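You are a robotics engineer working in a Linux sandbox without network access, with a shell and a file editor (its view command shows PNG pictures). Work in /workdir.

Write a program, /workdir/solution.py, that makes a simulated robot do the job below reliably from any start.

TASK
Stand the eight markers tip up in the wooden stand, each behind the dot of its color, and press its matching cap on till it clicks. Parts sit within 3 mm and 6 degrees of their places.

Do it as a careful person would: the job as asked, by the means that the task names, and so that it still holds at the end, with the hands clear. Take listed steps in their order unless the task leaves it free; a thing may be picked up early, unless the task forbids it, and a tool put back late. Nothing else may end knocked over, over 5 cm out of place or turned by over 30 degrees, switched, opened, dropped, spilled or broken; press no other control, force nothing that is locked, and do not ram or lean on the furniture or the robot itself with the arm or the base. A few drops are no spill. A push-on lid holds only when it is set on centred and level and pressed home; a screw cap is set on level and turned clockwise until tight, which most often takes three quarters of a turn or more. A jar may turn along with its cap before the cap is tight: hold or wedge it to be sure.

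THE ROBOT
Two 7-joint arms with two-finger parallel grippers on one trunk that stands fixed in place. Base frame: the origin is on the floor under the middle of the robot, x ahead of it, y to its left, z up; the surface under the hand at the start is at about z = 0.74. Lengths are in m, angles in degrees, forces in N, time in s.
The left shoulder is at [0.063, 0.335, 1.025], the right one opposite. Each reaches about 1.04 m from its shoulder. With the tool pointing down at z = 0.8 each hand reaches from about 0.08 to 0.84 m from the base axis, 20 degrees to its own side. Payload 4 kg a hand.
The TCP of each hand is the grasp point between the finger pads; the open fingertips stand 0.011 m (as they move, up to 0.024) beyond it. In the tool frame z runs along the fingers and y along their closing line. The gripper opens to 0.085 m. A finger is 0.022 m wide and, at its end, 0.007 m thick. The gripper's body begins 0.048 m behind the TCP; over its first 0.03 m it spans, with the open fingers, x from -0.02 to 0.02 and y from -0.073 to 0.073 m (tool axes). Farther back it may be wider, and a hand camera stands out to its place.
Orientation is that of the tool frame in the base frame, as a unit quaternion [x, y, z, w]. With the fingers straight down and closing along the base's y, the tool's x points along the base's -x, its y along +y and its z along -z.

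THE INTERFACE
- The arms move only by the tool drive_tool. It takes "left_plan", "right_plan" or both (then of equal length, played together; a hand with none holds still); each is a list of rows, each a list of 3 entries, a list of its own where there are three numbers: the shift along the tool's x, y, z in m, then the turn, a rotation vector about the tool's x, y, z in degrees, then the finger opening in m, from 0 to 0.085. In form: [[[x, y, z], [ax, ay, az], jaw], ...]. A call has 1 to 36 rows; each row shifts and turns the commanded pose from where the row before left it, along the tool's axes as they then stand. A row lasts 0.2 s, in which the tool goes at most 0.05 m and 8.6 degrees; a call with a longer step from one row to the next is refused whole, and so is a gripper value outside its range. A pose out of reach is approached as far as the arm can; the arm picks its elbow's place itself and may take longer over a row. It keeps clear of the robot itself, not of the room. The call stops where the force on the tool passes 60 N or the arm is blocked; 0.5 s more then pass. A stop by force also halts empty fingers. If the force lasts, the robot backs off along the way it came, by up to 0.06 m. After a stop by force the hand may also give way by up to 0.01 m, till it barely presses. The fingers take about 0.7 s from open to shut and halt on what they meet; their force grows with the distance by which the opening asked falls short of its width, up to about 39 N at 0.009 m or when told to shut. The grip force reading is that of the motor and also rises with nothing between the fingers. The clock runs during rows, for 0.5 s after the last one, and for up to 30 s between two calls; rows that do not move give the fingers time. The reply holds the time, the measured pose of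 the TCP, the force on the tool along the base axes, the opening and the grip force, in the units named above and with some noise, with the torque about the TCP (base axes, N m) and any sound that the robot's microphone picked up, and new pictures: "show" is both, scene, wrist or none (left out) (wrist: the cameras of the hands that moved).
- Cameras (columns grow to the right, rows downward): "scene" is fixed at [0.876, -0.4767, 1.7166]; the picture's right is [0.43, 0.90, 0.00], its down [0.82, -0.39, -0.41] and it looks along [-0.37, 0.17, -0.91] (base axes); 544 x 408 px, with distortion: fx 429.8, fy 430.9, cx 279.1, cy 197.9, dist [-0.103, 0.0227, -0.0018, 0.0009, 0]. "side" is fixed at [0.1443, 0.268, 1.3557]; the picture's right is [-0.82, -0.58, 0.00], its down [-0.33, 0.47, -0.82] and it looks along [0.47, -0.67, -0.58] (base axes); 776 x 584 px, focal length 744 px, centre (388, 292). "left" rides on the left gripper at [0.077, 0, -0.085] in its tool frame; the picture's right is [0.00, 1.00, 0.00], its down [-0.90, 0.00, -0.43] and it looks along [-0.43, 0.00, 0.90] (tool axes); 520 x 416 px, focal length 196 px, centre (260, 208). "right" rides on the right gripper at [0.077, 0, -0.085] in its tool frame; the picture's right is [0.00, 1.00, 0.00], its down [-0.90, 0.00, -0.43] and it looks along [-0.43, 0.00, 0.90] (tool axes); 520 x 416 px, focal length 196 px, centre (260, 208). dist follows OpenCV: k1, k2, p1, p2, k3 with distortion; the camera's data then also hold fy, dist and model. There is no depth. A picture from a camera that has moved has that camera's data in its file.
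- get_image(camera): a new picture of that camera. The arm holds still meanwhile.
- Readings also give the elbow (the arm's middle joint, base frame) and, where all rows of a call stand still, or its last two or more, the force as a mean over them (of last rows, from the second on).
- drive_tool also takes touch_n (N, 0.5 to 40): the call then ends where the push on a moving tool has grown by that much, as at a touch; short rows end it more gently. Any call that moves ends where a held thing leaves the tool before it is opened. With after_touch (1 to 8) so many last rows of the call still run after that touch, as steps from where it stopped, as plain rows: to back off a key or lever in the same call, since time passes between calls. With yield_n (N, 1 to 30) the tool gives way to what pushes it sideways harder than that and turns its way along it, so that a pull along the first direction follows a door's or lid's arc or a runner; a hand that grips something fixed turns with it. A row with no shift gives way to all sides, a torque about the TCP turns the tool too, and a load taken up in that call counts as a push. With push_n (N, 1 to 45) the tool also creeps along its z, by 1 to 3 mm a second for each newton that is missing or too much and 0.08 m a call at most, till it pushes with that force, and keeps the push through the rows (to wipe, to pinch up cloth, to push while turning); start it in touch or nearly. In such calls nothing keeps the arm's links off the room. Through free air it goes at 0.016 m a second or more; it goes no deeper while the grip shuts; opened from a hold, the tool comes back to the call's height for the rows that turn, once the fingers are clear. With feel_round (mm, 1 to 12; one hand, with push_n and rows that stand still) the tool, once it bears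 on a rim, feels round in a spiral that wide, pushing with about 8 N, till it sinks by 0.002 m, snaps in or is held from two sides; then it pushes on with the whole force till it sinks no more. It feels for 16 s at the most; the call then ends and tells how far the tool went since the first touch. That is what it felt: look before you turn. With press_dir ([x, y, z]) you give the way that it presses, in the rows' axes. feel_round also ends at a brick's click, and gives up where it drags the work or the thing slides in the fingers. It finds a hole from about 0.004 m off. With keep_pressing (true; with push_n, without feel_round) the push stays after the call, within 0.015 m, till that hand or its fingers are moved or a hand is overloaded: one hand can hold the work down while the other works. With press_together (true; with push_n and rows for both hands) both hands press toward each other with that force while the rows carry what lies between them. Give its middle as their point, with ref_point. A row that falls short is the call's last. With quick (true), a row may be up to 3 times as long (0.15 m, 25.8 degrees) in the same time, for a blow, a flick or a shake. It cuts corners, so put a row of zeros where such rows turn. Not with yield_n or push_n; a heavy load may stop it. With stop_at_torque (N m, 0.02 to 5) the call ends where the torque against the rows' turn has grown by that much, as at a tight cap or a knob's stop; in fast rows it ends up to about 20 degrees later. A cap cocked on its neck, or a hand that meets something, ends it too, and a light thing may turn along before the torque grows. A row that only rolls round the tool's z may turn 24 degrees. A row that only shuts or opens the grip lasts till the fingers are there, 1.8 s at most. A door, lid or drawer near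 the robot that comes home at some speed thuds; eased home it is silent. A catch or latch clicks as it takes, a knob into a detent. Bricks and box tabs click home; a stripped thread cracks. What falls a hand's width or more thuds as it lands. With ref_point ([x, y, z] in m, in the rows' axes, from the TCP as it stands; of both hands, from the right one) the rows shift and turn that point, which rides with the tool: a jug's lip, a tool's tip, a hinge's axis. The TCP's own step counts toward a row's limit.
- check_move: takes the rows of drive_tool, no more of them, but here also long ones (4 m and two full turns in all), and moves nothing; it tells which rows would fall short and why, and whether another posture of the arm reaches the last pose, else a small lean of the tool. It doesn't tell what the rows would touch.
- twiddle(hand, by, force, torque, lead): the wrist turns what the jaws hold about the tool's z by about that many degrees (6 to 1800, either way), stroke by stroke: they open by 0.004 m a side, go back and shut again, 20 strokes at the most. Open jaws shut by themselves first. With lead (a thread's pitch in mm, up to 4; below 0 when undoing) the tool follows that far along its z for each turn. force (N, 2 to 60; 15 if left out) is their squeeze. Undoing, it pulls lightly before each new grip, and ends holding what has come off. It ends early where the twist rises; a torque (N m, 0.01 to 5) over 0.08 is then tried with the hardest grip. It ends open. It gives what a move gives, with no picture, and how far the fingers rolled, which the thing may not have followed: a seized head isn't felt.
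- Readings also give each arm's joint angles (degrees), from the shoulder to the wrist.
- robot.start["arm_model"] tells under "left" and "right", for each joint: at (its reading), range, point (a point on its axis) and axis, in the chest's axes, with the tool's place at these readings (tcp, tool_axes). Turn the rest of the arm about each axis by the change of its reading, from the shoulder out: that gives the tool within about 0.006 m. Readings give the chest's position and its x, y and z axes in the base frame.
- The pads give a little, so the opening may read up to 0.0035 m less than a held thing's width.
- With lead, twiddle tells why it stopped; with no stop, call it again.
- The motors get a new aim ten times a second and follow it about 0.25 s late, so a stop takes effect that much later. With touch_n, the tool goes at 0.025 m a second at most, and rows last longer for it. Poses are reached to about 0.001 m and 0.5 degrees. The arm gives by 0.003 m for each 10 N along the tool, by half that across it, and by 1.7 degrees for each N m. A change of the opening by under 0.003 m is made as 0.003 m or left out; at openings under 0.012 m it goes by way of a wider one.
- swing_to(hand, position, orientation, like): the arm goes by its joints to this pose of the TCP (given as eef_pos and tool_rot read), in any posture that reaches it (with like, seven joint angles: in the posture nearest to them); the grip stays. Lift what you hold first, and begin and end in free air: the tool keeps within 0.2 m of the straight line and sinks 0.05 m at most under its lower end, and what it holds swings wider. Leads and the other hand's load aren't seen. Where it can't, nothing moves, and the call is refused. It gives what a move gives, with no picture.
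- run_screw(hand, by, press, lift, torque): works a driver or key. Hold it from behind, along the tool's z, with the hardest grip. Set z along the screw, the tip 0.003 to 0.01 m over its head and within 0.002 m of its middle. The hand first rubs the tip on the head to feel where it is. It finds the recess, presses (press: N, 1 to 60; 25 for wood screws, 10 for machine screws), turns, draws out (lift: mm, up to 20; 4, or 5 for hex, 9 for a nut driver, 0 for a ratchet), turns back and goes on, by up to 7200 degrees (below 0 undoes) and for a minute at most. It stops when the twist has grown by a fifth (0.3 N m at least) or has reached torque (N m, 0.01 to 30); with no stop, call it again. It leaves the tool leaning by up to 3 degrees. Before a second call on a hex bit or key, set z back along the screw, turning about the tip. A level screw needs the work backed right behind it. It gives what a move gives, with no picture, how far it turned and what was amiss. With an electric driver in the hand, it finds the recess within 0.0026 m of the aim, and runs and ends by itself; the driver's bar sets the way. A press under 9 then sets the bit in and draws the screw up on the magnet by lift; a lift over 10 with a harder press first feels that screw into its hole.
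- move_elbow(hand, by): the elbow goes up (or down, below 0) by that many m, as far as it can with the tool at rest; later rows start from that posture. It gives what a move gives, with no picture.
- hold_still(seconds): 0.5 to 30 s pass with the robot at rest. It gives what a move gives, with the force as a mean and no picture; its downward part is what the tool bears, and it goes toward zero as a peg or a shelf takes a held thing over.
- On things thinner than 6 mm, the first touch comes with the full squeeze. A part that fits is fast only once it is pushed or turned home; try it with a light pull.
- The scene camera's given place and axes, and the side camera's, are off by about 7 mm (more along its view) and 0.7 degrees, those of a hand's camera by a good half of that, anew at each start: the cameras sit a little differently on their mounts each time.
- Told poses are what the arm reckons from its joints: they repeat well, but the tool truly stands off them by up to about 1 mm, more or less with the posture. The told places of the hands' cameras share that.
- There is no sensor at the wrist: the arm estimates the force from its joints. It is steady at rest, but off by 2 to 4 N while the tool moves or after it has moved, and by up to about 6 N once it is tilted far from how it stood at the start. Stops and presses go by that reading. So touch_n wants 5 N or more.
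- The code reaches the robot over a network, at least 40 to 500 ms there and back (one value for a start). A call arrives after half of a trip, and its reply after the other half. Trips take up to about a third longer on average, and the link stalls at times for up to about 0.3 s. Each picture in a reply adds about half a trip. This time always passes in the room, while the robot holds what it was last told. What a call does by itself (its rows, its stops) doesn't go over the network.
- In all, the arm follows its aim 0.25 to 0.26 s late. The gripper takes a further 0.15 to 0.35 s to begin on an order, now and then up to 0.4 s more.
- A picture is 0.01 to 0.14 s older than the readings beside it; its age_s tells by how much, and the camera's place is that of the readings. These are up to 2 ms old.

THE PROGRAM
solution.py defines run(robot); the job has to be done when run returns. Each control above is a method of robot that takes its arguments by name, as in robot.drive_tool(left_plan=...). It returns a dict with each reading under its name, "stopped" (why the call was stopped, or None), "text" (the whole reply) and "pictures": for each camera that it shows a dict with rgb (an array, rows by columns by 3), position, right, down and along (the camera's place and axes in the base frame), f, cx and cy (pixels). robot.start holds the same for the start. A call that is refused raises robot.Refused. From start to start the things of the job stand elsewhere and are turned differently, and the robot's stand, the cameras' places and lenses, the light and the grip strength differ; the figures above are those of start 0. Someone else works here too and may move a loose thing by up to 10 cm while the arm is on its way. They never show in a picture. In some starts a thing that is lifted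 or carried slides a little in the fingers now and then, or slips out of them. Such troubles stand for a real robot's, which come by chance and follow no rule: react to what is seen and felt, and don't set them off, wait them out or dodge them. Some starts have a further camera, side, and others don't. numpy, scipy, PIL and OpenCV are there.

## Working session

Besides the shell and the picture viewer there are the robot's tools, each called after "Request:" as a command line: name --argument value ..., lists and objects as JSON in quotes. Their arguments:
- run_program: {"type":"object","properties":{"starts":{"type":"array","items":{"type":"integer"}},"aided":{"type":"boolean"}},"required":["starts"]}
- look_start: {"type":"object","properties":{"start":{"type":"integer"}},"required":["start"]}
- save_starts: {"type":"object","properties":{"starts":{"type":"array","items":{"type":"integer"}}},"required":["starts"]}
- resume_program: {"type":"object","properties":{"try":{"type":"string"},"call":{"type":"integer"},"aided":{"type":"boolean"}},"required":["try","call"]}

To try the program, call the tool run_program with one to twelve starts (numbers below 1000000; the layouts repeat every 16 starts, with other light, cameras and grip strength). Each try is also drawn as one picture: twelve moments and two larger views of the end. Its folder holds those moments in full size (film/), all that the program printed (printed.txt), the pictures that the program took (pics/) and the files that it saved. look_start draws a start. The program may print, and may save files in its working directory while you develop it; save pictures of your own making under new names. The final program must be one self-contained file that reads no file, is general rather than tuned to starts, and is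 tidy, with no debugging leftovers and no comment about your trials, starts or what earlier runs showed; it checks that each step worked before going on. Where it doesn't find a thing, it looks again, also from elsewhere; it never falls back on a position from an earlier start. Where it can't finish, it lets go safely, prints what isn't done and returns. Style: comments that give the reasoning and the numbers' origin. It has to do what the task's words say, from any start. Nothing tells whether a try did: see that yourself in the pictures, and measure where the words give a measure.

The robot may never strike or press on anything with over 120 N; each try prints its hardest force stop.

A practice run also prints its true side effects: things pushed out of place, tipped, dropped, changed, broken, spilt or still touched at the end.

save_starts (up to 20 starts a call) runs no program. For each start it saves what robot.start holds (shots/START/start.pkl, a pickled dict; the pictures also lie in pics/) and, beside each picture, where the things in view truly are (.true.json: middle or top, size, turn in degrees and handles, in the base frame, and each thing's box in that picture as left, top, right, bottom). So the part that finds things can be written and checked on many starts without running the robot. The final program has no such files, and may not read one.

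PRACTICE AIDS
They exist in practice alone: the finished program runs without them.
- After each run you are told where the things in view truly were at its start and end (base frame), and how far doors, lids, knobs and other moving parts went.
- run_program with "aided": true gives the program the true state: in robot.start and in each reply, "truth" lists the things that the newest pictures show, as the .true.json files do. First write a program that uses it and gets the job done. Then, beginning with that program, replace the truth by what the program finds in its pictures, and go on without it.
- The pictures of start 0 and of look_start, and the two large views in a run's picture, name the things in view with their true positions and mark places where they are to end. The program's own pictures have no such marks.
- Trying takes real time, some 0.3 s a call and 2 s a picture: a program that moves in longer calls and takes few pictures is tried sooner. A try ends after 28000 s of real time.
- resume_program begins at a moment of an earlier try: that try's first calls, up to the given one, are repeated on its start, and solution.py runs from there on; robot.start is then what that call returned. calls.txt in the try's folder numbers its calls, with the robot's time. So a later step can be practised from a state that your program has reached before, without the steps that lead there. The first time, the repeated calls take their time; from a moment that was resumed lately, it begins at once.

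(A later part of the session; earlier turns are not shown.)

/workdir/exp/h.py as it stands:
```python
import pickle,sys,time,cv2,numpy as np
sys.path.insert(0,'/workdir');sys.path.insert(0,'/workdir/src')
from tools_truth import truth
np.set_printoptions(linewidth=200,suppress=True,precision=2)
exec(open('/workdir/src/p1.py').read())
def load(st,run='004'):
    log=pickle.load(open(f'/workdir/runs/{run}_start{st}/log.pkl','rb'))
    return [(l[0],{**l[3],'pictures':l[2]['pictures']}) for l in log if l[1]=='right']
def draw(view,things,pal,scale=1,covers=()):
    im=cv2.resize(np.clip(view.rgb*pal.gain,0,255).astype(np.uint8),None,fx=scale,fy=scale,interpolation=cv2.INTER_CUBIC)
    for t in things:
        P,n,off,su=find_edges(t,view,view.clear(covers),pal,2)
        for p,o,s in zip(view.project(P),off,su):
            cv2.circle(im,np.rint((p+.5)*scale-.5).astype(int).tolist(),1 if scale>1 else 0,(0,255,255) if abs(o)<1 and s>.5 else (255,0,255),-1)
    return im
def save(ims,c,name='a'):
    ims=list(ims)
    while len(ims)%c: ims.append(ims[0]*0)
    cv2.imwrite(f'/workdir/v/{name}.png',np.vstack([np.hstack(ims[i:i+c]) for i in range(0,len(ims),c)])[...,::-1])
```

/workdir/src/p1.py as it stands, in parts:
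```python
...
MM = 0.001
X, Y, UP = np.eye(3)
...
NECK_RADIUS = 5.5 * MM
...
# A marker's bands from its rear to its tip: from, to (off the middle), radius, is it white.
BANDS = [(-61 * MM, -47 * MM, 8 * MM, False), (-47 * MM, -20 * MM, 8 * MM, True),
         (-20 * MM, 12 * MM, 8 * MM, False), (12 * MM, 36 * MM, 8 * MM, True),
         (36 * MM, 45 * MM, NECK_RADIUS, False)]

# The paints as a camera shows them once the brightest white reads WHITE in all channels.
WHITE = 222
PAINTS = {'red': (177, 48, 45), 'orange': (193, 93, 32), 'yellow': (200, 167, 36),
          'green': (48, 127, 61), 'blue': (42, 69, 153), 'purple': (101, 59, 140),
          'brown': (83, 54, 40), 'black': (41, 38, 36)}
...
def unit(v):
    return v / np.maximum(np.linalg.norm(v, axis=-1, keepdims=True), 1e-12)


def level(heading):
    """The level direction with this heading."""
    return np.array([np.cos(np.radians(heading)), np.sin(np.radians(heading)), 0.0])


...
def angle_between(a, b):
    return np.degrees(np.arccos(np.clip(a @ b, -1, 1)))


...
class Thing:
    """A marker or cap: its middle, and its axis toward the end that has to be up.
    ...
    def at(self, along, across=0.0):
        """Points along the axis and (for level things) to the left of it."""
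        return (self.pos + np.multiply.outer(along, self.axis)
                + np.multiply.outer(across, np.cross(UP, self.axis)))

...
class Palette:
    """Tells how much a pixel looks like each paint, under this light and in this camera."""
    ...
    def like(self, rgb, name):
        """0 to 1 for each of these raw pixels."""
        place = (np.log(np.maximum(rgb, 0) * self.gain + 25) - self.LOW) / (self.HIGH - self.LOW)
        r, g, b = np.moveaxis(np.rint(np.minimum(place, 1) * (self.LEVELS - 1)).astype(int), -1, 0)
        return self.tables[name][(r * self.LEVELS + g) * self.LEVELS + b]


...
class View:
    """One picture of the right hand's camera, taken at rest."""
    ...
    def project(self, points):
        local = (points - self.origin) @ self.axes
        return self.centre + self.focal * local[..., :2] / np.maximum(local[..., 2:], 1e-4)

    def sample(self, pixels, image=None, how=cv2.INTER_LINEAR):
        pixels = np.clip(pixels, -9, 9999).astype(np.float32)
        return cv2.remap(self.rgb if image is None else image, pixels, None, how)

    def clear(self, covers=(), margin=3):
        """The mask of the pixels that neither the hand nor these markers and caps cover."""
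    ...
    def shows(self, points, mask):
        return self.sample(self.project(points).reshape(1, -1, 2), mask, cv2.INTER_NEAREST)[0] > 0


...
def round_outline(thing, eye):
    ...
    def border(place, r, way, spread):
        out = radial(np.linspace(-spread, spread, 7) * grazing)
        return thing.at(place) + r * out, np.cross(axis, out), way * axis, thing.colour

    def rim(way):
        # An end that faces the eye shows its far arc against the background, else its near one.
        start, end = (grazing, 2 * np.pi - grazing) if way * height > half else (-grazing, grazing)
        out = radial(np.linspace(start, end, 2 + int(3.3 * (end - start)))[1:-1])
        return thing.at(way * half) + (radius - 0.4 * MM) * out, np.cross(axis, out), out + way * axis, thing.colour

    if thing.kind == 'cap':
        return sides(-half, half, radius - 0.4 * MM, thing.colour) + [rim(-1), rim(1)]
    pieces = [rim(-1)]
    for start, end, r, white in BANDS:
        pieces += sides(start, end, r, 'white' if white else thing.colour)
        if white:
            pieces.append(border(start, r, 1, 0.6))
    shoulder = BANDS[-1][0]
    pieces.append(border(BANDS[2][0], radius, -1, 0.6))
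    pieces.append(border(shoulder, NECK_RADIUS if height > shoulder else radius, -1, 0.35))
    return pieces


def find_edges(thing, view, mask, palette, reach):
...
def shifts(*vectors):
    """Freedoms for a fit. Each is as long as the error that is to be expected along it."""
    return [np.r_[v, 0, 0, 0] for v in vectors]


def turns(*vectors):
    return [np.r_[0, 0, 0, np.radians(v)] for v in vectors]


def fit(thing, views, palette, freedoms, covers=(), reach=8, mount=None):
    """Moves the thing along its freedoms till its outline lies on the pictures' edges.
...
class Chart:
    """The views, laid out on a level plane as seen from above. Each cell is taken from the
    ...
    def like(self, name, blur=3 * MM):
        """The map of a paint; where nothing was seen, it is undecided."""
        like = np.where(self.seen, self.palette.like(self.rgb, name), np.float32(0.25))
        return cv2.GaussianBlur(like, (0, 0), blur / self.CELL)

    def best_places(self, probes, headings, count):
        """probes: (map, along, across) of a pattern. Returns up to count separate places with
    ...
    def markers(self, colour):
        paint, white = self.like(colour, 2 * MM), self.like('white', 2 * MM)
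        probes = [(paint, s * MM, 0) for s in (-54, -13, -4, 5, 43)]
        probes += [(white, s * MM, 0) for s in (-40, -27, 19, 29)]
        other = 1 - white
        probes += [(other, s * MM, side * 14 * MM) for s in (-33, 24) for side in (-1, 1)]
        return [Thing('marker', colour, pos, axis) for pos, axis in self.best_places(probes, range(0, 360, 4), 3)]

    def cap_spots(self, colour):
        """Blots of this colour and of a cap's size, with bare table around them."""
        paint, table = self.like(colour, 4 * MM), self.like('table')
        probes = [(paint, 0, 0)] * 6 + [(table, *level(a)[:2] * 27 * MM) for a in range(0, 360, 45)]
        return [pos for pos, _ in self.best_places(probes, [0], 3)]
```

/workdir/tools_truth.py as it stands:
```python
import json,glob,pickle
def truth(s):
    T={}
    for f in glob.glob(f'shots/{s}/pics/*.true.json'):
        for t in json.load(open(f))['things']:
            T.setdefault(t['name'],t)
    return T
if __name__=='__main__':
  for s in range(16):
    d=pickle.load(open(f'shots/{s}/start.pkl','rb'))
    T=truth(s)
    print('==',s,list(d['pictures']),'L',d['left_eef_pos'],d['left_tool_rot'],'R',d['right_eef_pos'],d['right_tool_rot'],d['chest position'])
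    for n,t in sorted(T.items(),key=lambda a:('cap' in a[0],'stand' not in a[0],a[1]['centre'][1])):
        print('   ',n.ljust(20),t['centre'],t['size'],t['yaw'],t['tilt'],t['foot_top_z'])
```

View /workdir/v/a.png

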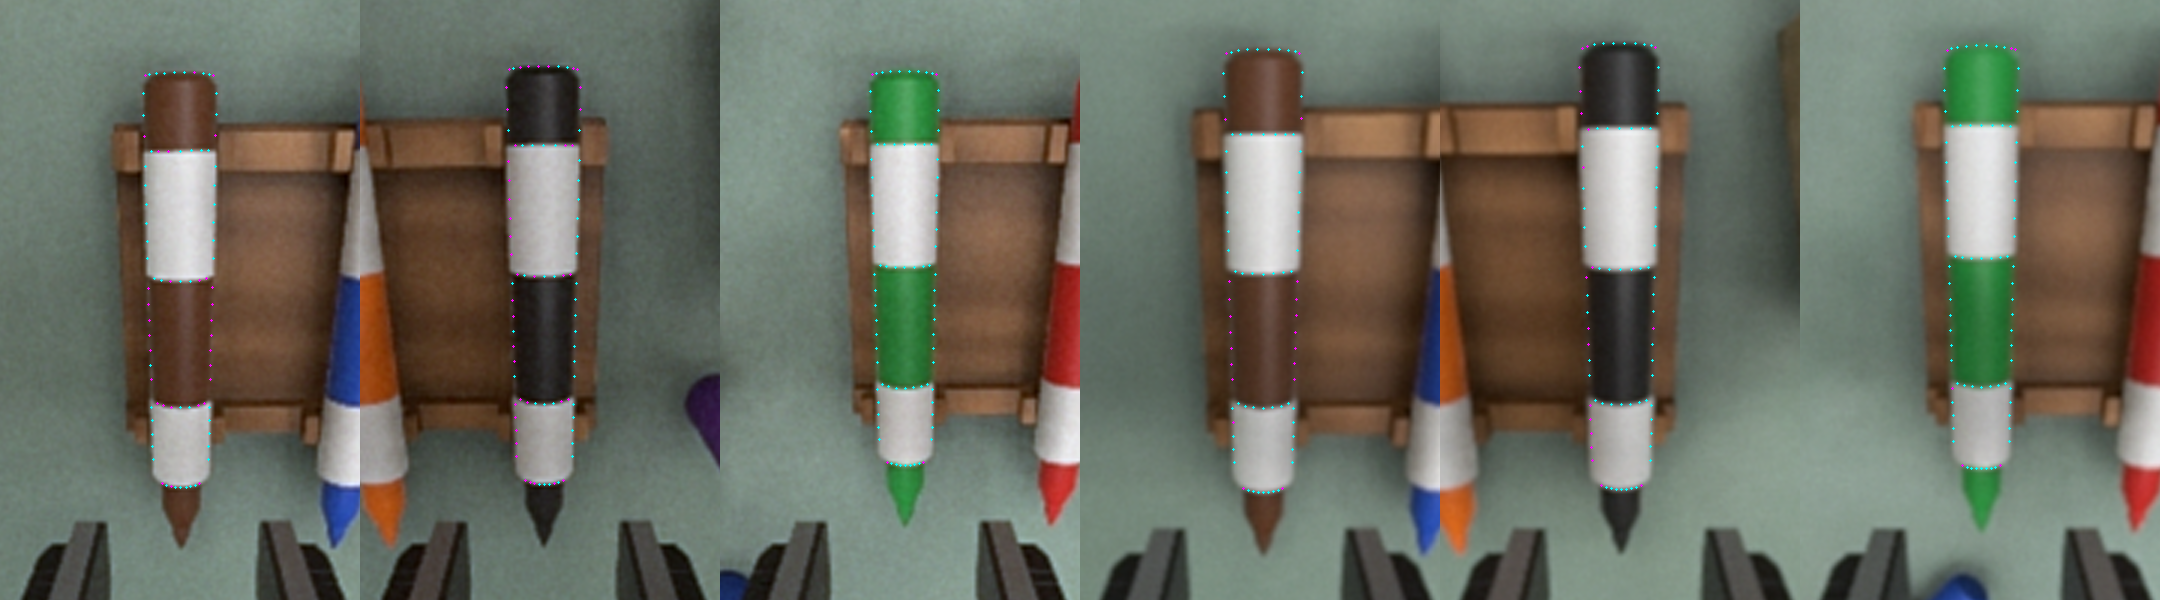

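```bash
cd /workdir; cat > exp/t4.py <<'E'
from h import *
cal=pickle.load(open('exp/cal12b.pkl','rb'))
# unwrap surfaces: profile along the marker's front line and silhouettes
acc={};ims=[]
for st in range(12):
    L=load(st); T=truth(st); mount=cal[st][0]
    V=[View(r,mount) for t,r in L]; pal=Palette([v.rgb for v in V[:3]])
    dz=cal[st][1][2]-0.772
    for c in ('red','blue','green','purple','black'):
        m=Thing('marker',c,np.array(T[c+' marker']['centre'])+[0,0,dz],X.copy())
        vs=[v for (t,r),v in zip(L,V) if t=='marker' and abs(v.origin[1]-m.pos[1])<.06]
        if not vs: continue
        m=fit(m,vs,pal,shifts(X*.01,Y*.01)+turns(UP*2))
        for v in vs:
            e1=v.origin-m.pos; e1=unit(e1-m.axis*(e1@m.axis)); e2=np.cross(m.axis,e1)
            s=np.arange(-70,70,.1)*MM
            for key,r in(('8',.008),('5.5',.0055),('0',0.0)):
                p=v.sample(v.project(m.at(s)+e1*r)[None],how=cv2.INTER_CUBIC)[0]
                g=np.linalg.norm(p[10:]-p[:-10],axis=1); ss=s[5:-5]/MM
                for b in (-61,-47,-20,12,36,61):
                    w=abs(ss-b)<3; acc.setdefault((key,b),[]).append(ss[w][g[w].argmax()])
            for b in (-59,-54,-33,-4,24,38,41,44,47,50,53,56,58):
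                t=np.arange(-12,12,.05)*MM
                p=v.sample(v.project(m.at(b*MM)+np.outer(t,e2))[None],how=cv2.INTER_CUBIC)[0]
                g=np.linalg.norm(p[20:]-p[:-20],axis=1); tt=t[10:-10]/MM
                w=(tt>0)&(tt<9.5); w2=(tt<0)&(tt>-9.5)
                acc.setdefault(('w',b),[]).append((tt[w][g[w].argmax()]-tt[w2][g[w2].argmax()])/2)
    if st in (1,2,9):
      for (t,r),v in zip(L,V):
        if t.startswith('cap') and T[t[4:]]['tilt']>45:
            k=T[t[4:]]; a=level(k['yaw']-90); q=np.array(k['centre'])
            e1=v.origin-q; e1=unit(e1-a*(e1@a)); e2=np.cross(a,e1)
            A,B=np.meshgrid(np.arange(-30,30,.2)*MM,np.arange(-15,15,.2)*MM)
            im=np.clip(v.sample(v.project(q+A[...,None]*a+B[...,None]*e2),how=cv2.INTER_CUBIC)*pal.gain,0,255).astype(np.uint8)
            for b in(-9,9): im[int((b+15)*5),::5]=255
            for b in(-19,19): im[::5,int((b+30)*5)]=255
            ims.append(im); print(st,k['name'],k['centre'],k['size'],k['yaw'],k['tilt'])
for k in sorted(acc): print(k,np.round(np.median(acc[k]),2),np.round(np.percentile(acc[k],[25,75]),2))
save(ims,3)
E
python3 exp/t4.py
```

```text
1 orange marker cap [0.717, -0.269, 0.749] [0.019, 0.019, 0.038] -144.0 90
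2 purple marker cap [0.652, -0.474, 0.749] [0.019, 0.019, 0.038] -116.0 90
2 orange marker cap [0.659, -0.232, 0.749] [0.019, 0.019, 0.038] -33.0 90
('0', -61) -61.1 [-61.28 -60.9 ]
('0', -47) -46.8 [-46.9  -46.73]
('0', -20) -19.1 [-19.2 -18.9]
('0', 12) 14.3 [14.1 14.6]
('0', 36) 38.8 [38.5 39. ]
('0', 61) 60.95 [60.8 61.2]
('5.5', -61) -60.5 [-60.68 -60.3 ]
('5.5', -47) -46.7 [-46.8 -46.7]
('5.5', -20) -20.0 [-20.18 -19.9 ]
('5.5', 12) 12.2 [12.  12.3]
('5.5', 36) 35.8 [35.5  35.97]
('5.5', 61) 58.1 [58.1 58.6]
('8', -61) -60.2 [-60.4 -60. ]
('8', -47) -46.7 [-46.8 -46.6]
('8', -20) -20.4 [-20.6 -20.3]
('8', 12) 11.2 [11.1  11.37]
('8', 36) 34.4 [34.2 34.6]
('8', 61) 61.85 [60.2  63.87]
('w', -59) 7.49 [7.28 7.68]
('w', -54) 7.68 [7.63 7.75]
('w', -33) 8.09 [8.03 8.18]
('w', -4) 7.84 [7.5  7.99]
('w', 24) 8.08 [7.98 8.24]
('w', 38) 4.3 [4.06 4.72]
('w', 41) 5.65 [5.55 5.74]
('w', 44) 5.64 [5.56 5.7 ]
('w', 47) 5.3 [5.23 5.35]
('w', 50) 4.05 [3.93 4.15]
('w', 53) 2.83 [2.7  2.92]
('w', 56) 2.43 [2.31 2.55]
('w', 58) 1.65 [1.51 1.77]
```

View /workdir/v/a.png

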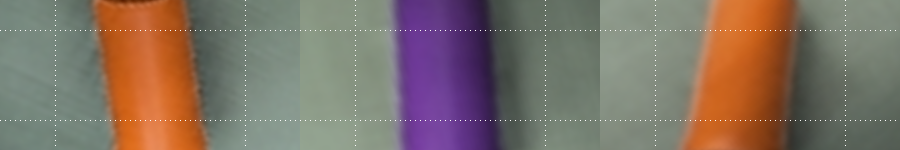

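```bash
cd /workdir; python3 - <<'E'
s=open('src/p1.py').read()
a=s.index("BANDS = ["); b=s.index("# The paints as")
s=s[:a]+"""BANDS = [(-61 * MM, -46.7 * MM, 7.8 * MM, False), (-46.7 * MM, -20.4 * MM, 8 * MM, True),
         (-20.4 * MM, 11.2 * MM, 7.8 * MM, False), (11.2 * MM, 34.4 * MM, 8 * MM, True),
         (37 * MM, 48 * MM, NECK_RADIUS, False)]

"""+s[b:]
s=s.replace("""    shoulder = BANDS[-1][0]
    pieces.append(border(BANDS[2][0], radius, -1, 0.6))
    pieces.append(border(shoulder, NECK_RADIUS if height > shoulder else radius, -1, 0.35))
""","""    pieces.append(border(BANDS[2][0], radius, -1, 0.6))
    # Seen from behind, the shoulder hides the foot of the neck.
    shoulder, neck = BANDS[3][1], BANDS[4][0]
    pieces.append(border(neck, NECK_RADIUS, -1, 0.35) if height > neck + 0.1 else border(shoulder, radius, -1, 0.35))
""")
s=s.replace("return thing.at(way * half) + (radius - 0.4 * MM) * out,","return thing.at(way * (half - 0.4 * MM)) + (radius - 0.7 * MM) * out,")
s=s.replace("""        return [Thing('marker', colour, pos, axis) for pos, axis in self.best_places(probes, range(0, 360, 4), 3)]
""","""        # The white bands look alike from both ends, about a point 6 mm behind the middle.
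        return [Thing('marker', colour, pos + (way - 1) * 6 * MM * axis, way * axis)
                for pos, axis in self.best_places(probes, range(0, 360, 4), 2) for way in (1, -1)]
""")
open('src/p1.py','w').write(s)
E
python3 exp/t3.py | tail -9
cat > exp/t5.py <<'E'
from h import *
cal=pickle.load(open('exp/cal12b.pkl','rb'))
ims=[]
def cap_fits(c,pos,views,pal,tz):
    out=[fit(Thing('cap',c,np.r_[pos[:2],tz+.019],UP.copy()),views,pal,shifts(X*.01,Y*.01))]
    for h in range(0,180,45):
        out.append(fit(Thing('cap',c,np.r_[pos[:2],tz+.009],level(h)),views,pal,shifts(X*.01,Y*.01)+turns(UP*30)))
    return out
for st in range(12):
    t0=time.time()
    L=load(st); T=truth(st); mount=cal[st][0]; tz=cal[st][1][2]-.032
    V=[View(r,mount) for t,r in L]; ov=V[:3]; pal=Palette([v.rgb for v in ov])
    ch=Chart(ov,pal,0.757,((0.25,-0.9),(0.9,0.15)))
    o=[]
    for c in PAINTS:
        C=[cap_fits(c,p,ov,pal,tz) for p in ch.cap_spots(c)]
        C.sort(key=lambda F:-max(k.quality for k in F)); F=C[0]; k=max(F,key=lambda k:k.quality)
        other=max(j.quality for j in F if j.lying!=k.lying); second=max([j.quality for G in C[1:] for j in G if np.linalg.norm(j.pos-k.pos)>.015]+[0])
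        t=T.get(c+' marker cap'); e='' if t is None else ('' if np.linalg.norm(k.pos-t['centre'])<.002 and k.lying==(t['tilt']>45) else f'!!{(k.pos-t["centre"])*1e3}')
        o.append(f'{c[:3]}{"L" if k.lying else "S"} {k.quality:.2f}/{other:.2f}/{second:.2f}{e}')
        if k.lying and len(ims)<24:
            v=min(V[3:],key=lambda v:np.linalg.norm(v.origin-k.pos)+9*(not v.shows(k.at(np.array([-.03,.03])),v.clear()).all()))
            a=k.axis;q=k.pos;e1=v.origin-q; e1=unit(e1-a*(e1@a)); e2=np.cross(a,e1)
            A,B=np.meshgrid(np.arange(-32,32,.2)*MM,np.arange(-15,15,.2)*MM)
            im=np.clip(v.sample(v.project(q+A[...,None]*a+B[...,None]*e2),how=cv2.INTER_CUBIC)*pal.gain,0,255).astype(np.uint8)
            for b in(-9,9): im[int((b+15)*5),::5]=255
            for b in(-19,19): im[::5,int((b+32)*5)]=255
            ims.append(cv2.putText(im,f'{st} {angle_between(unit(v.origin-q),a):.0f}',(0,12),0,.5,(0,0,0)))
    print(st,*o,round(time.time()-t0,1))
save(ims,4)
E
python3 exp/t5.py
```

```text
8 red 0.82/0.48 ora 0.81/0.44 yel 0.68/0.27 gre 0.90/0.53 blu 0.88/0.51 pur 0.84/0.50 bro 0.74/0.50 bla 0.81/0.54 2.5
     bro 0.69 [-0.1  0.2 -0.3] bla 0.82 [-0.3  0.4 -0.3] gre 0.88 [-0.1  0.4 -0.4] yel 0.79 [-0.2  0.3 -0.2]
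9 red 0.90/0.52 ora 0.84/0.44 yel 0.82/0.55 gre 0.93/0.52 blu 0.87/0.46 pur 0.90/0.53 bro 0.79/0.56 bla 0.90/0.56 2.7
     bro 0.75 [-0.4 -0.6 -1.1] bla 0.79 [-0.3 -0.1 -1.3] gre 0.93 [-0.6 -0.6 -1.1] yel 0.86 [-0.2 -0.4 -0.8]
10 red 0.86/0.50 ora 0.86/0.51 yel 0.76/0.52 gre 0.91/0.55 blu 0.90/0.56 pur 0.88/0.54 bro 0.81/0.41 bla 0.83/0.55 2.6
     bro 0.77 [-0.3 -0.3 -0.4] bla 0.80 [-0.3 -0.3 -0.8] gre 0.91 [ 0.1 -0.5 -0.6] yel 0.87 [-0.1 -0.4 -0. ]
11 red 0.86/0.50 ora 0.85/0.48 yel 0.74/0.39 gre 0.91/0.55 blu 0.89/0.53 pur 0.85/0.51 bro 0.78/0.44 bla 0.88/0.56 2.5
     bro 0.70 [-1.4 -0.   0.5] bla 0.76 [-1.4  0.4  0.5] gre 0.87 [-1.5 -0.6  0.4] yel 0.86 [-1.2 -1.1  0.7]
[-0.33 -0.16  0.28  0.03  0.33] [0.73 0.49 0.74 0.17 0.26] [2.   1.43 2.2  0.47 1.21]
0 redL 0.87/0.25/0.33 oraS 0.96/0.51/0.39 yelS 0.80/0.44/0.30 greS 0.88/0.44/0.29 bluS 0.89/0.48/0.36 purL 0.93/0.34/0.46 broS 0.97/0.45/0.27 blaS 0.76/0.40/0.40 3.1
1 redS 0.85/0.45/0.27 oraL 0.91/0.39/0.28 yelS 0.72/0.38/0.25 greS 0.94/0.42/0.28 bluS 0.94/0.45/0.32 purS 0.95/0.45/0.40 broS 0.93/0.45/0.33 blaS 0.95/0.46/0.44 2.9
2 redS 0.88/0.45/0.34 oraL 0.88/0.34/0.39 yelS 0.65/0.28/0.32 greS 0.97/0.44/0.38 bluS 0.91/0.51/0.29 purL 0.90/0.31/0.41 broS 0.84/0.32/0.33 blaS 0.88/0.38/0.40 2.6
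3 redS 0.90/0.48/0.35 oraS 0.84/0.44/0.37 yelS 0.77/0.38/0.28 greL 0.86/0.33/0.26 bluL 0.90/0.29/0.32 purS 0.80/0.57/0.46 broL 0.97/0.36/0.27 blaS 0.90/0.38/0.39 2.6
4 redS 0.82/0.32/0.30 oraL 0.81/0.49/0.31 yelS 0.72/0.38/0.27 greL 0.92/0.33/0.30 bluS 0.92/0.47/0.32 purS 0.91/0.47/0.43 broS 0.86/0.38/0.40 blaS 0.91/0.43/0.38 2.6
5 redS 0.91/0.49/0.36 oraS 0.84/0.46/0.39 yelS 0.82/0.40/0.17 greS 0.93/0.48/0.44 bluS 0.91/0.47/0.19 purL 0.98/0.31/0.44 broS 0.92/0.40/0.37 blaS 0.95/0.29/0.45 3.1
6 redL 0.82/0.30/0.29 oraS 0.81/0.37/0.40 yelS 0.77/0.40/0.25 greL 0.83/0.25/0.41 bluS 0.91/0.47/0.32 purS 0.91/0.44/0.44 broS 0.94/0.45/0.31 blaS 0.84/0.45/0.39 3.0
7 redS 0.85/0.35/0.33 oraL 0.93/0.30/0.38 yelL 0.88/0.23/0.28 greS 0.87/0.45/0.34 bluS 0.96/0.50/0.35 purS 0.95/0.42/0.43 broS 0.89/0.45/0.25 blaS 0.85/0.40/0.40 3.0
8 redS 0.81/0.38/0.33 oraL 0.88/0.42/0.32 yelL 0.72/0.24/0.29 greS 0.92/0.46/0.25 bluS 0.94/0.51/0.26 purL 0.89/0.35/0.41 broS 0.82/0.44/0.32 blaS 0.92/0.46/0.25 3.0
9 redS 0.89/0.45/0.44 oraS 0.92/0.47/0.39 yelS 0.83/0.31/0.29 greS 0.88/0.41/0.31 bluS 0.94/0.49/0.28 purS 0.92/0.40/0.37 broS 0.97/0.40/0.30 blaL 0.89/0.31/0.39 2.8
10 redS 0.84/0.37/0.29 oraS 0.97/0.48/0.38 yelL 0.67/0.37/0.22!![ 2.69  0.07 -0.09] greS 0.91/0.43/0.43 bluL 0.96/0.26/0.25 purS 0.98/0.48/0.45 broS 0.95/0.51/0.28 blaS 0.89/0.39/0.38 2.8
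11 redS 0.95/0.35/0.29!![-1.76  0.63  1.22] oraL 0.88/0.26/0.39 yelL 0.76/0.24/0.31 greS 0.94/0.50/0.40 bluL 0.94/0.36/0.32!![-2.03  0.4   1.22] purS 0.92/0.48/0.44 broL 0.87/0.35/0.22!![-2.17 -0.83  1.22] blaS 0.97/0.40/0.42 2.8
```

View /workdir/v/a.png

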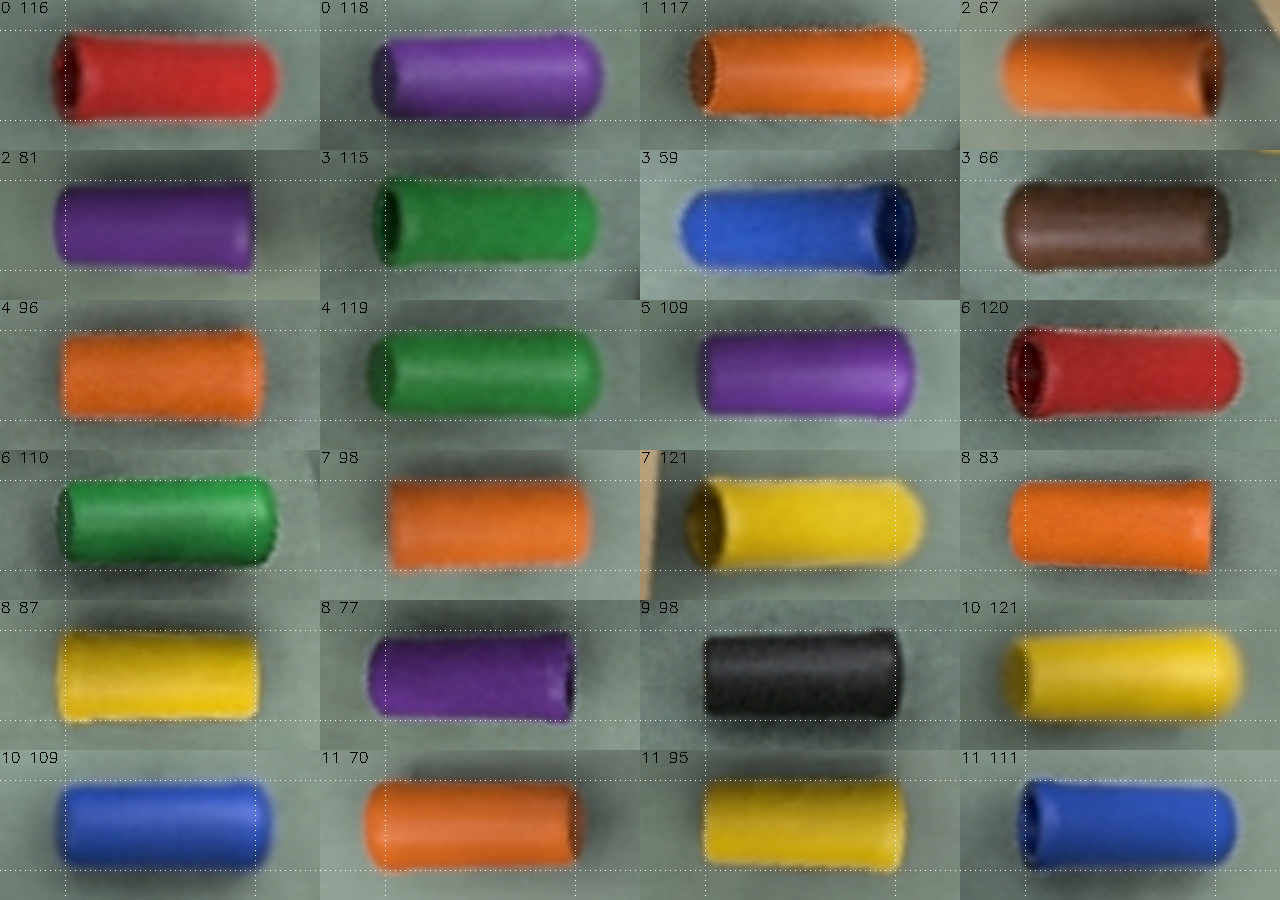

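```bash
cd /workdir; cat > exp/t6.py <<'E'
from h import *
cal=pickle.load(open('exp/cal12b.pkl','rb'))
lab=[-1,1,1,1,1,-1,1,-1,1,1,1,-1,1,-1,-1,1,-1,1,1,1,1,-1,1,-1]
def cap_fits(c,pos,views,pal,tz):
    out=[fit(Thing('cap',c,np.r_[pos[:2],tz+.019],UP.copy()),views,pal,shifts(X*.01,Y*.01))]
    for h in range(0,180,45):
        out.append(fit(Thing('cap',c,np.r_[pos[:2],tz+.009],level(h)),views,pal,shifts(X*.01,Y*.01)+turns(UP*30)))
    return out
def width(k,v,s):
    e1=v.origin-k.pos; e1=unit(e1-k.axis*(e1@k.axis)); e2=np.cross(k.axis,e1)
    t=np.arange(-13,13.01,.1)*MM
    p=v.sample(v.project(k.at(s)[:,None]+t[:,None]*e2),how=cv2.INTER_CUBIC).mean(0)
    g=np.linalg.norm(p[14:]-p[:-14],axis=1); tt=t[7:-7]/MM
    w=(tt>6.5)&(tt<11); w2=(tt<-6.5)&(tt>-11)
    return (tt[w][g[w].argmax()]-tt[w2][g[w2].argmax()])/2
def bore(k,v,pal,way):
    ring=np.array([np.cross(k.axis,UP)*a+UP*b for a,b in((0,0),(2,0),(-2,0),(0,2),(0,-2))])*MM
    f=v.sample(v.project(k.at(way*.019)+ring)[None]).max(-1).mean()
    e1=v.origin-k.pos; e1=unit(e1-k.axis*(e1@k.axis))
    b=v.sample(v.project(k.at(np.linspace(-.01,.01,5))+e1*.008)[None]).max(-1).mean()
    return f/b
i=0;W=[];K=[]
for st in range(12):
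    L=load(st); T=truth(st); mount=cal[st][0]; tz=cal[st][1][2]-.032
    V=[View(r,mount) for t,r in L]; ov=V[:3]; pal=Palette([v.rgb for v in ov])
    ch=Chart(ov,pal,0.757,((0.25,-0.9),(0.9,0.15)))
    for c in PAINTS:
        k=max([k for p in ch.cap_spots(c) for k in cap_fits(c,p,ov,pal,tz)],key=lambda k:k.quality)
        K.append((st,c,k.pos,k.axis))
        if k.lying and i<24:
            k.axis=k.axis*lab[i]; i+=1   # axis toward the mouth here
            vs=sorted([v for v in V[3:] if v.shows(k.at(np.array([-.03,.03])),v.clear()).all()],key=lambda v:np.linalg.norm(v.origin-k.pos))
            o=[];b=[]
            for v in vs[:5]:
                j=fit(k,[v],pal,shifts(X*.01,Y*.01)+turns(UP*30))
                if j.quality<.6: continue
                W.append([width(j,v,np.array([s])*MM) for s in range(-18,19,2)])
                d=width(j,v,np.array([15,16,17])*MM)-width(j,v,-np.array([15,16,17])*MM)
                o.append(f'{d:.1f}@{np.linalg.norm(v.origin-k.pos)*1e3:.0f}')
            for v in V:
                a=angle_between(unit(v.origin-k.pos),k.axis)
                if abs(a-90)>30 and np.linalg.norm(v.origin-k.pos)<.26 and v.shows(k.at(np.array([-.03,.03])),v.clear()).all():
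                    j=fit(k,[v],pal,shifts(X*.01,Y*.01)+turns(UP*30))
                    if j.quality>.6: b.append(f'{"M" if a<90 else "c"}{bore(j,v,pal,1 if a<90 else -1):.2f}')
            print(st,c,*o,'|',*b)
print(np.median(W,0))
pickle.dump(K,open('exp/caps12.pkl','wb'))
E
python3 exp/t6.py
```

```text
0 red 1.4@179 1.3@193 1.5@216 0.7@219 1.2@241 | M0.23 M0.22 M0.23
0 purple 0.8@180 0.8@187 0.9@206 1.4@214 -0.6@219 | c0.37 c0.29 c0.35 c0.35 c0.36
1 orange 0.7@176 1.3@188 0.9@195 -2.7@251 0.7@253 | c0.39 c0.50 c0.43
2 orange 0.4@177 0.1@191 -1.2@242 0.3@250 1.5@286 |
2 purple 0.9@175 0.8@177 0.8@202 0.8@202 0.9@207 | c0.32
3 green 1.4@178 1.2@199 1.5@294 1.0@300 0.6@308 |
3 blue 1.2@177 1.3@180 1.2@210 0.1@222 | M0.33 M0.36 M0.29
3 brown 0.9@179 0.8@188 0.8@280 1.4@282 |
4 orange 0.8@170 1.1@187 0.9@196 0.9@238 0.8@255 | c0.51 c0.51
4 green 0.8@187 0.9@260 |
5 purple 0.9@179 0.9@256 0.4@259 1.0@269 1.9@271 | c0.52
6 red 1.4@182 1.4@184 2.0@229 1.5@230 0.8@234 | M0.27 M0.29 M0.26 M0.24
6 green 1.2@175 0.8@185 0.8@191 0.6@216 0.9@226 | c0.39
7 orange 0.6@174 1.0@201 0.0@273 0.3@282 1.4@283 | M0.27
7 yellow -0.1@174 0.3@201 -0.5@221 1.1@222 0.4@248 | M0.38 M0.31
8 orange 1.0@146 1.6@170 1.3@171 0.5@183 0.7@196 |
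8 yellow 0.6@170 1.3@204 0.9@240 0.4@252 0.7@257 |
8 purple 1.3@169 1.8@207 1.2@220 0.3@256 1.2@283 | M0.18
9 black 1.1@179 0.9@231 0.8@231 0.9@249 | c0.45 c0.32
10 yellow 0.5@180 0.2@218 0.1@283 1.2@294 2.6@314 | c0.45 c0.46
10 blue 0.9@179 0.9@216 0.8@271 0.9@405 |
11 orange 0.7@176 1.1@179 0.9@213 0.1@270 1.6@278 |
11 yellow 0.7@179 0.9@184 0.9@187 1.0@195 0.9@210 | c0.54 c0.47
11 blue 1.2@180 2.0@244 0.5@255 1.1@412 | M0.23
[7.85 8.07 8.25 8.3  8.3  8.4  8.42 8.5  8.5  8.5  8.5  8.6  8.6  8.57 8.6  8.65 8.85 9.05 8.95]
```

```bash
cd /workdir; cat > exp/t7.py <<'E'
from h import *
cal=pickle.load(open('exp/cal12b.pkl','rb'))
ims=[]
for st in range(12):
    L=load(st); T=truth(st); mount=cal[st][0]; tz=cal[st][1][2]-.032
    V=[View(r,mount) for t,r in L]; ov=V[:3]; pal=Palette([v.rgb for v in ov])
    ch=Chart(ov+[V[-1],V[-2]],pal,tz,((0.2,-0.9),(1.0,0.3)))
    im=np.clip(ch.rgb*pal.gain,0,255).astype(np.uint8)
    w=np.uint8((ch.like('white')>.5)&ch.seen)
    cs,_=cv2.findContours(w,cv2.RETR_EXTERNAL,cv2.CHAIN_APPROX_SIMPLE)
    cv2.drawContours(im,[c for c in cs if cv2.contourArea(c)>800],-1,(255,0,0),1)
    for y in (0,.1): im[int((y+.9)/.002),::4]=0
    for x in (.3,.4): im[::4,int((x-.2)/.002)]=0
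    ims.append(cv2.resize(im,None,fx=.75,fy=.75,interpolation=cv2.INTER_AREA))
save(ims,6)
E
python3 exp/t7.py
```

```text
(no output)
```

View /workdir/v/a.png

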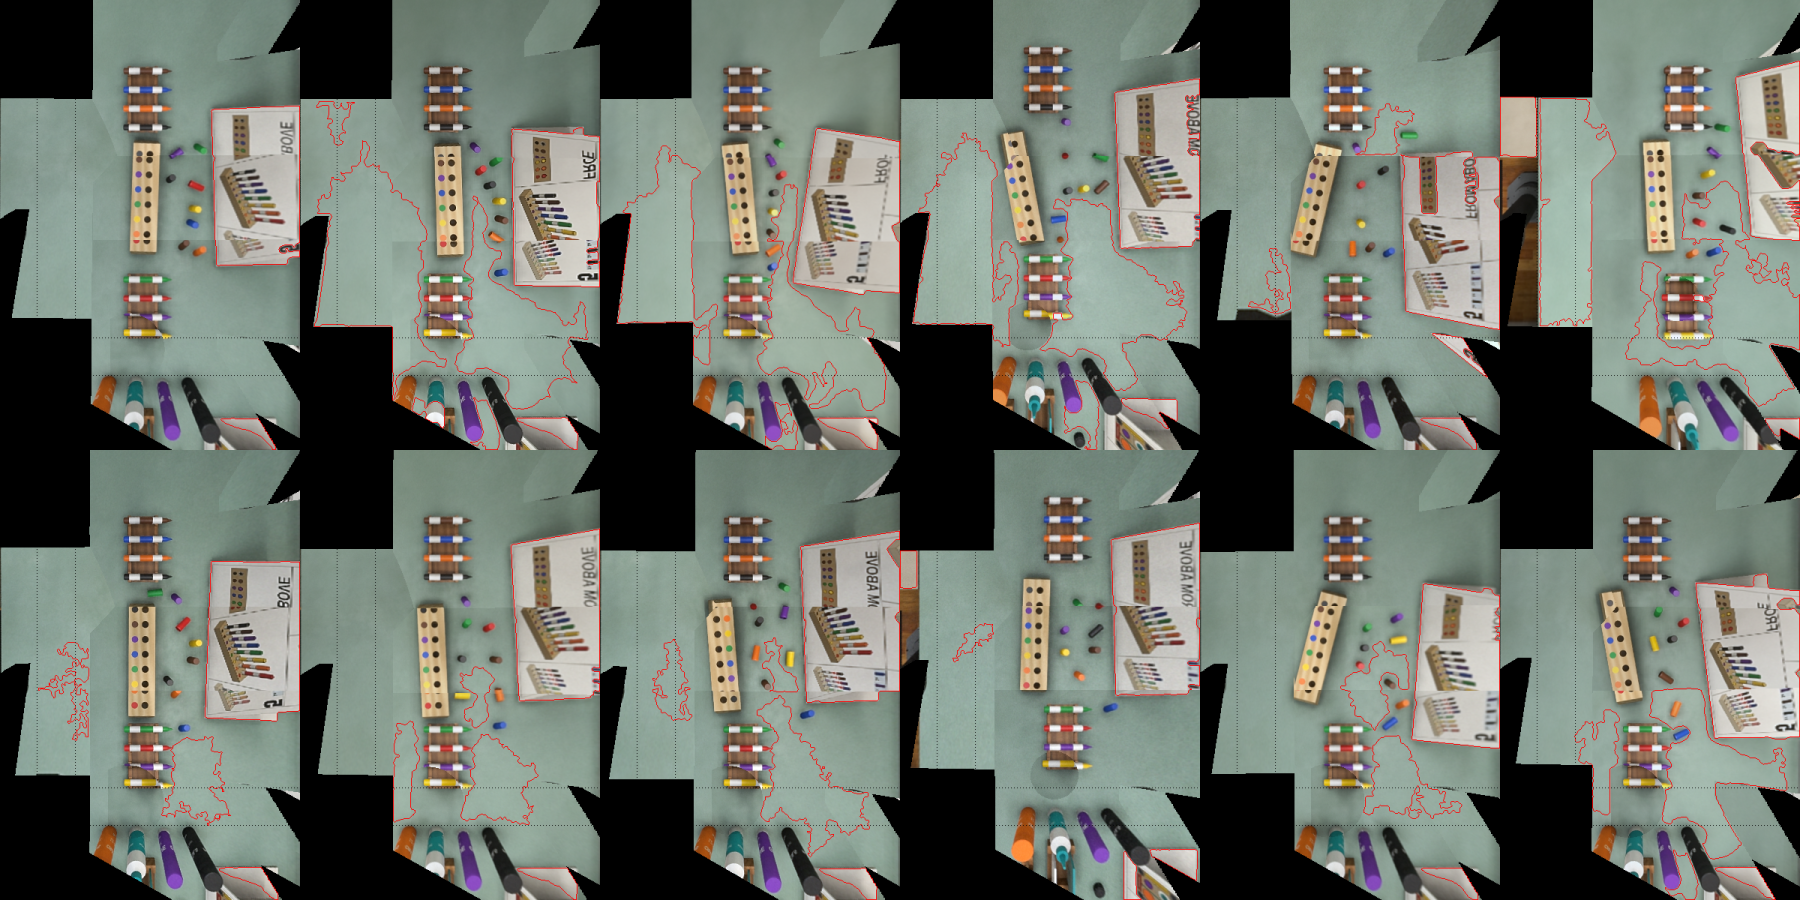

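```bash
cd /workdir
df -h /workdir | tail -1; cut -c1-260 runs/004_start5/printed.txt | sed -n '12,14p;19,22p'; head -5 runs/004_start5/calls.txt | cut -c1-200; ls runs/004_start5/pics | head -5; python3 - <<'E'
import pickle
log=pickle.load(open('runs/003_start0/log.pkl','rb'))
print(log[-2][3]['text'][:1500]); print(log[-2][3].keys())
E
grep -n -i "check\|fall short" runs/002_start0/printed.txt | cut -c1-500 | head
```

```text
/dev/vda        252G  1.8G   80G   3% /
go right [ 0.728 -0.705  0.82 ] err mm [-9.  32.3  1.6] deg [-0.35  0.02  0.33] None [-27.0, 80.3, 45.1, 2.2, -46.0, 95.3, -151.2] F [1.3, -1.7, 0.0] w 0.0338 0.1 t 35.0
go right [ 0.728 -0.564  0.82 ] err mm [-0.5 -0.8 -0.6] deg [ 0.01  0.02 -0.34] None [-8.5, 69.2, 44.6, 37.1, -43.0, 80.7, -146.4] F [1.1, -0.5, 0.4] w 0.0338 0.0 t 38.1
go right [ 0.763 -0.493  0.835] err mm [-0.5 -0.2 -0.7] deg [-0.01  0.22 -0.09] None [2.8, 63.8, 46.4, 51.2, -45.9, 67.1, -159.0] F [0.5, -1.5, -0.8] w 0.0338 0.2 t 41.0
go right [ 0.728 -0.014  0.83 ] err mm [ -0.4 -99.8   0.3] deg [ 0.   -0.09  0.  ] None [36.6, 81.3, 97.7, 40.3, -90.4, 98.5, -175.8] F [0.8, -0.9, -0.6] w 0.0338 0.0 t 53.2
go right [ 0.4  -0.45  0.95] err mm [ 1.6 -2.1 -0.9] deg [ 0.16 -0.16  0.4 ] None [35.7, 30.1, 80.7, 111.6, -32.8, 66.8, -31.8] F [1.6, -1.9, -1.1] w 0.0853 0.1 t 58.2
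1 2.9 s drive_tool
2 4.9 s drive_tool
3 5.7 s drive_tool
4 5.7 s get_image
5 7.5 s drive_tool
000_left.json
000_left.png
000_right.json
000_right.png
000_scene.json
time_s: 106.2
left_eef_pos: [0.2999, 0.2493, 1.0798]
left_tool_rot: [0.0, 1.0, 0.0, -0.001]
left_contact_force: [0.4, -1.4, 0.6]
left_moment: [0.16, 0.08, 0.1]
left_gripper_width: 0.0853
left_grasp_force: 0.0
left_joint angles: [11.3, -7.6, -5.9, 107.2, -0.8, 80.5, 163.0]
left_elbow: [0.0059, 0.3459, 1.4421]
right_eef_pos: [0.5932, -0.3563, 0.8962]
right_tool_rot: [0.002, 1.0, -0.002, 0.003]
right_contact_force: [-0.1, -2.1, -1.1]
right_moment: [0.27, -0.07, -0.02]
right_gripper_width: 0.0299
right_grasp_force: 0.0
right_joint angles: [31.1, 52.0, 67.8, 82.9, -48.4, 76.9, -140.9]
right_elbow: [0.3522, -0.1651, 1.2789]
right joints allow a turn about the tool's z of: [40.0, -360.0]
chest position: [-0.0001, 0.0, 1.0248]
chest axes: [[1.0, 0.0, 0.0], [0.0, 1.0, 0.0], [0.0, 0.0, 1.0]]
dict_keys(['stopped', 'text', 'time_s', 'left_eef_pos', 'left_tool_rot', 'left_contact_force', 'left_moment', 'left_gripper_width', 'left_grasp_force', 'left_joint angles', 'left_elbow', 'right_eef_pos', 'right_tool_rot', 'right_contact_force', 'right_moment', 'right_gripper_width', 'right_grasp_force', 'right_joint angles', 'right_elbow', "right joints allow a turn about the tool's z of", 'chest position', 'chest axes', 'truth', 'pictures'])
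41:right hand would fall short: row 1 (row 1: joint 6 at its end (1 is at the shoulder); short by 0.187 m and 0.0 degrees; no clear posture reaches the last pose from here)
```

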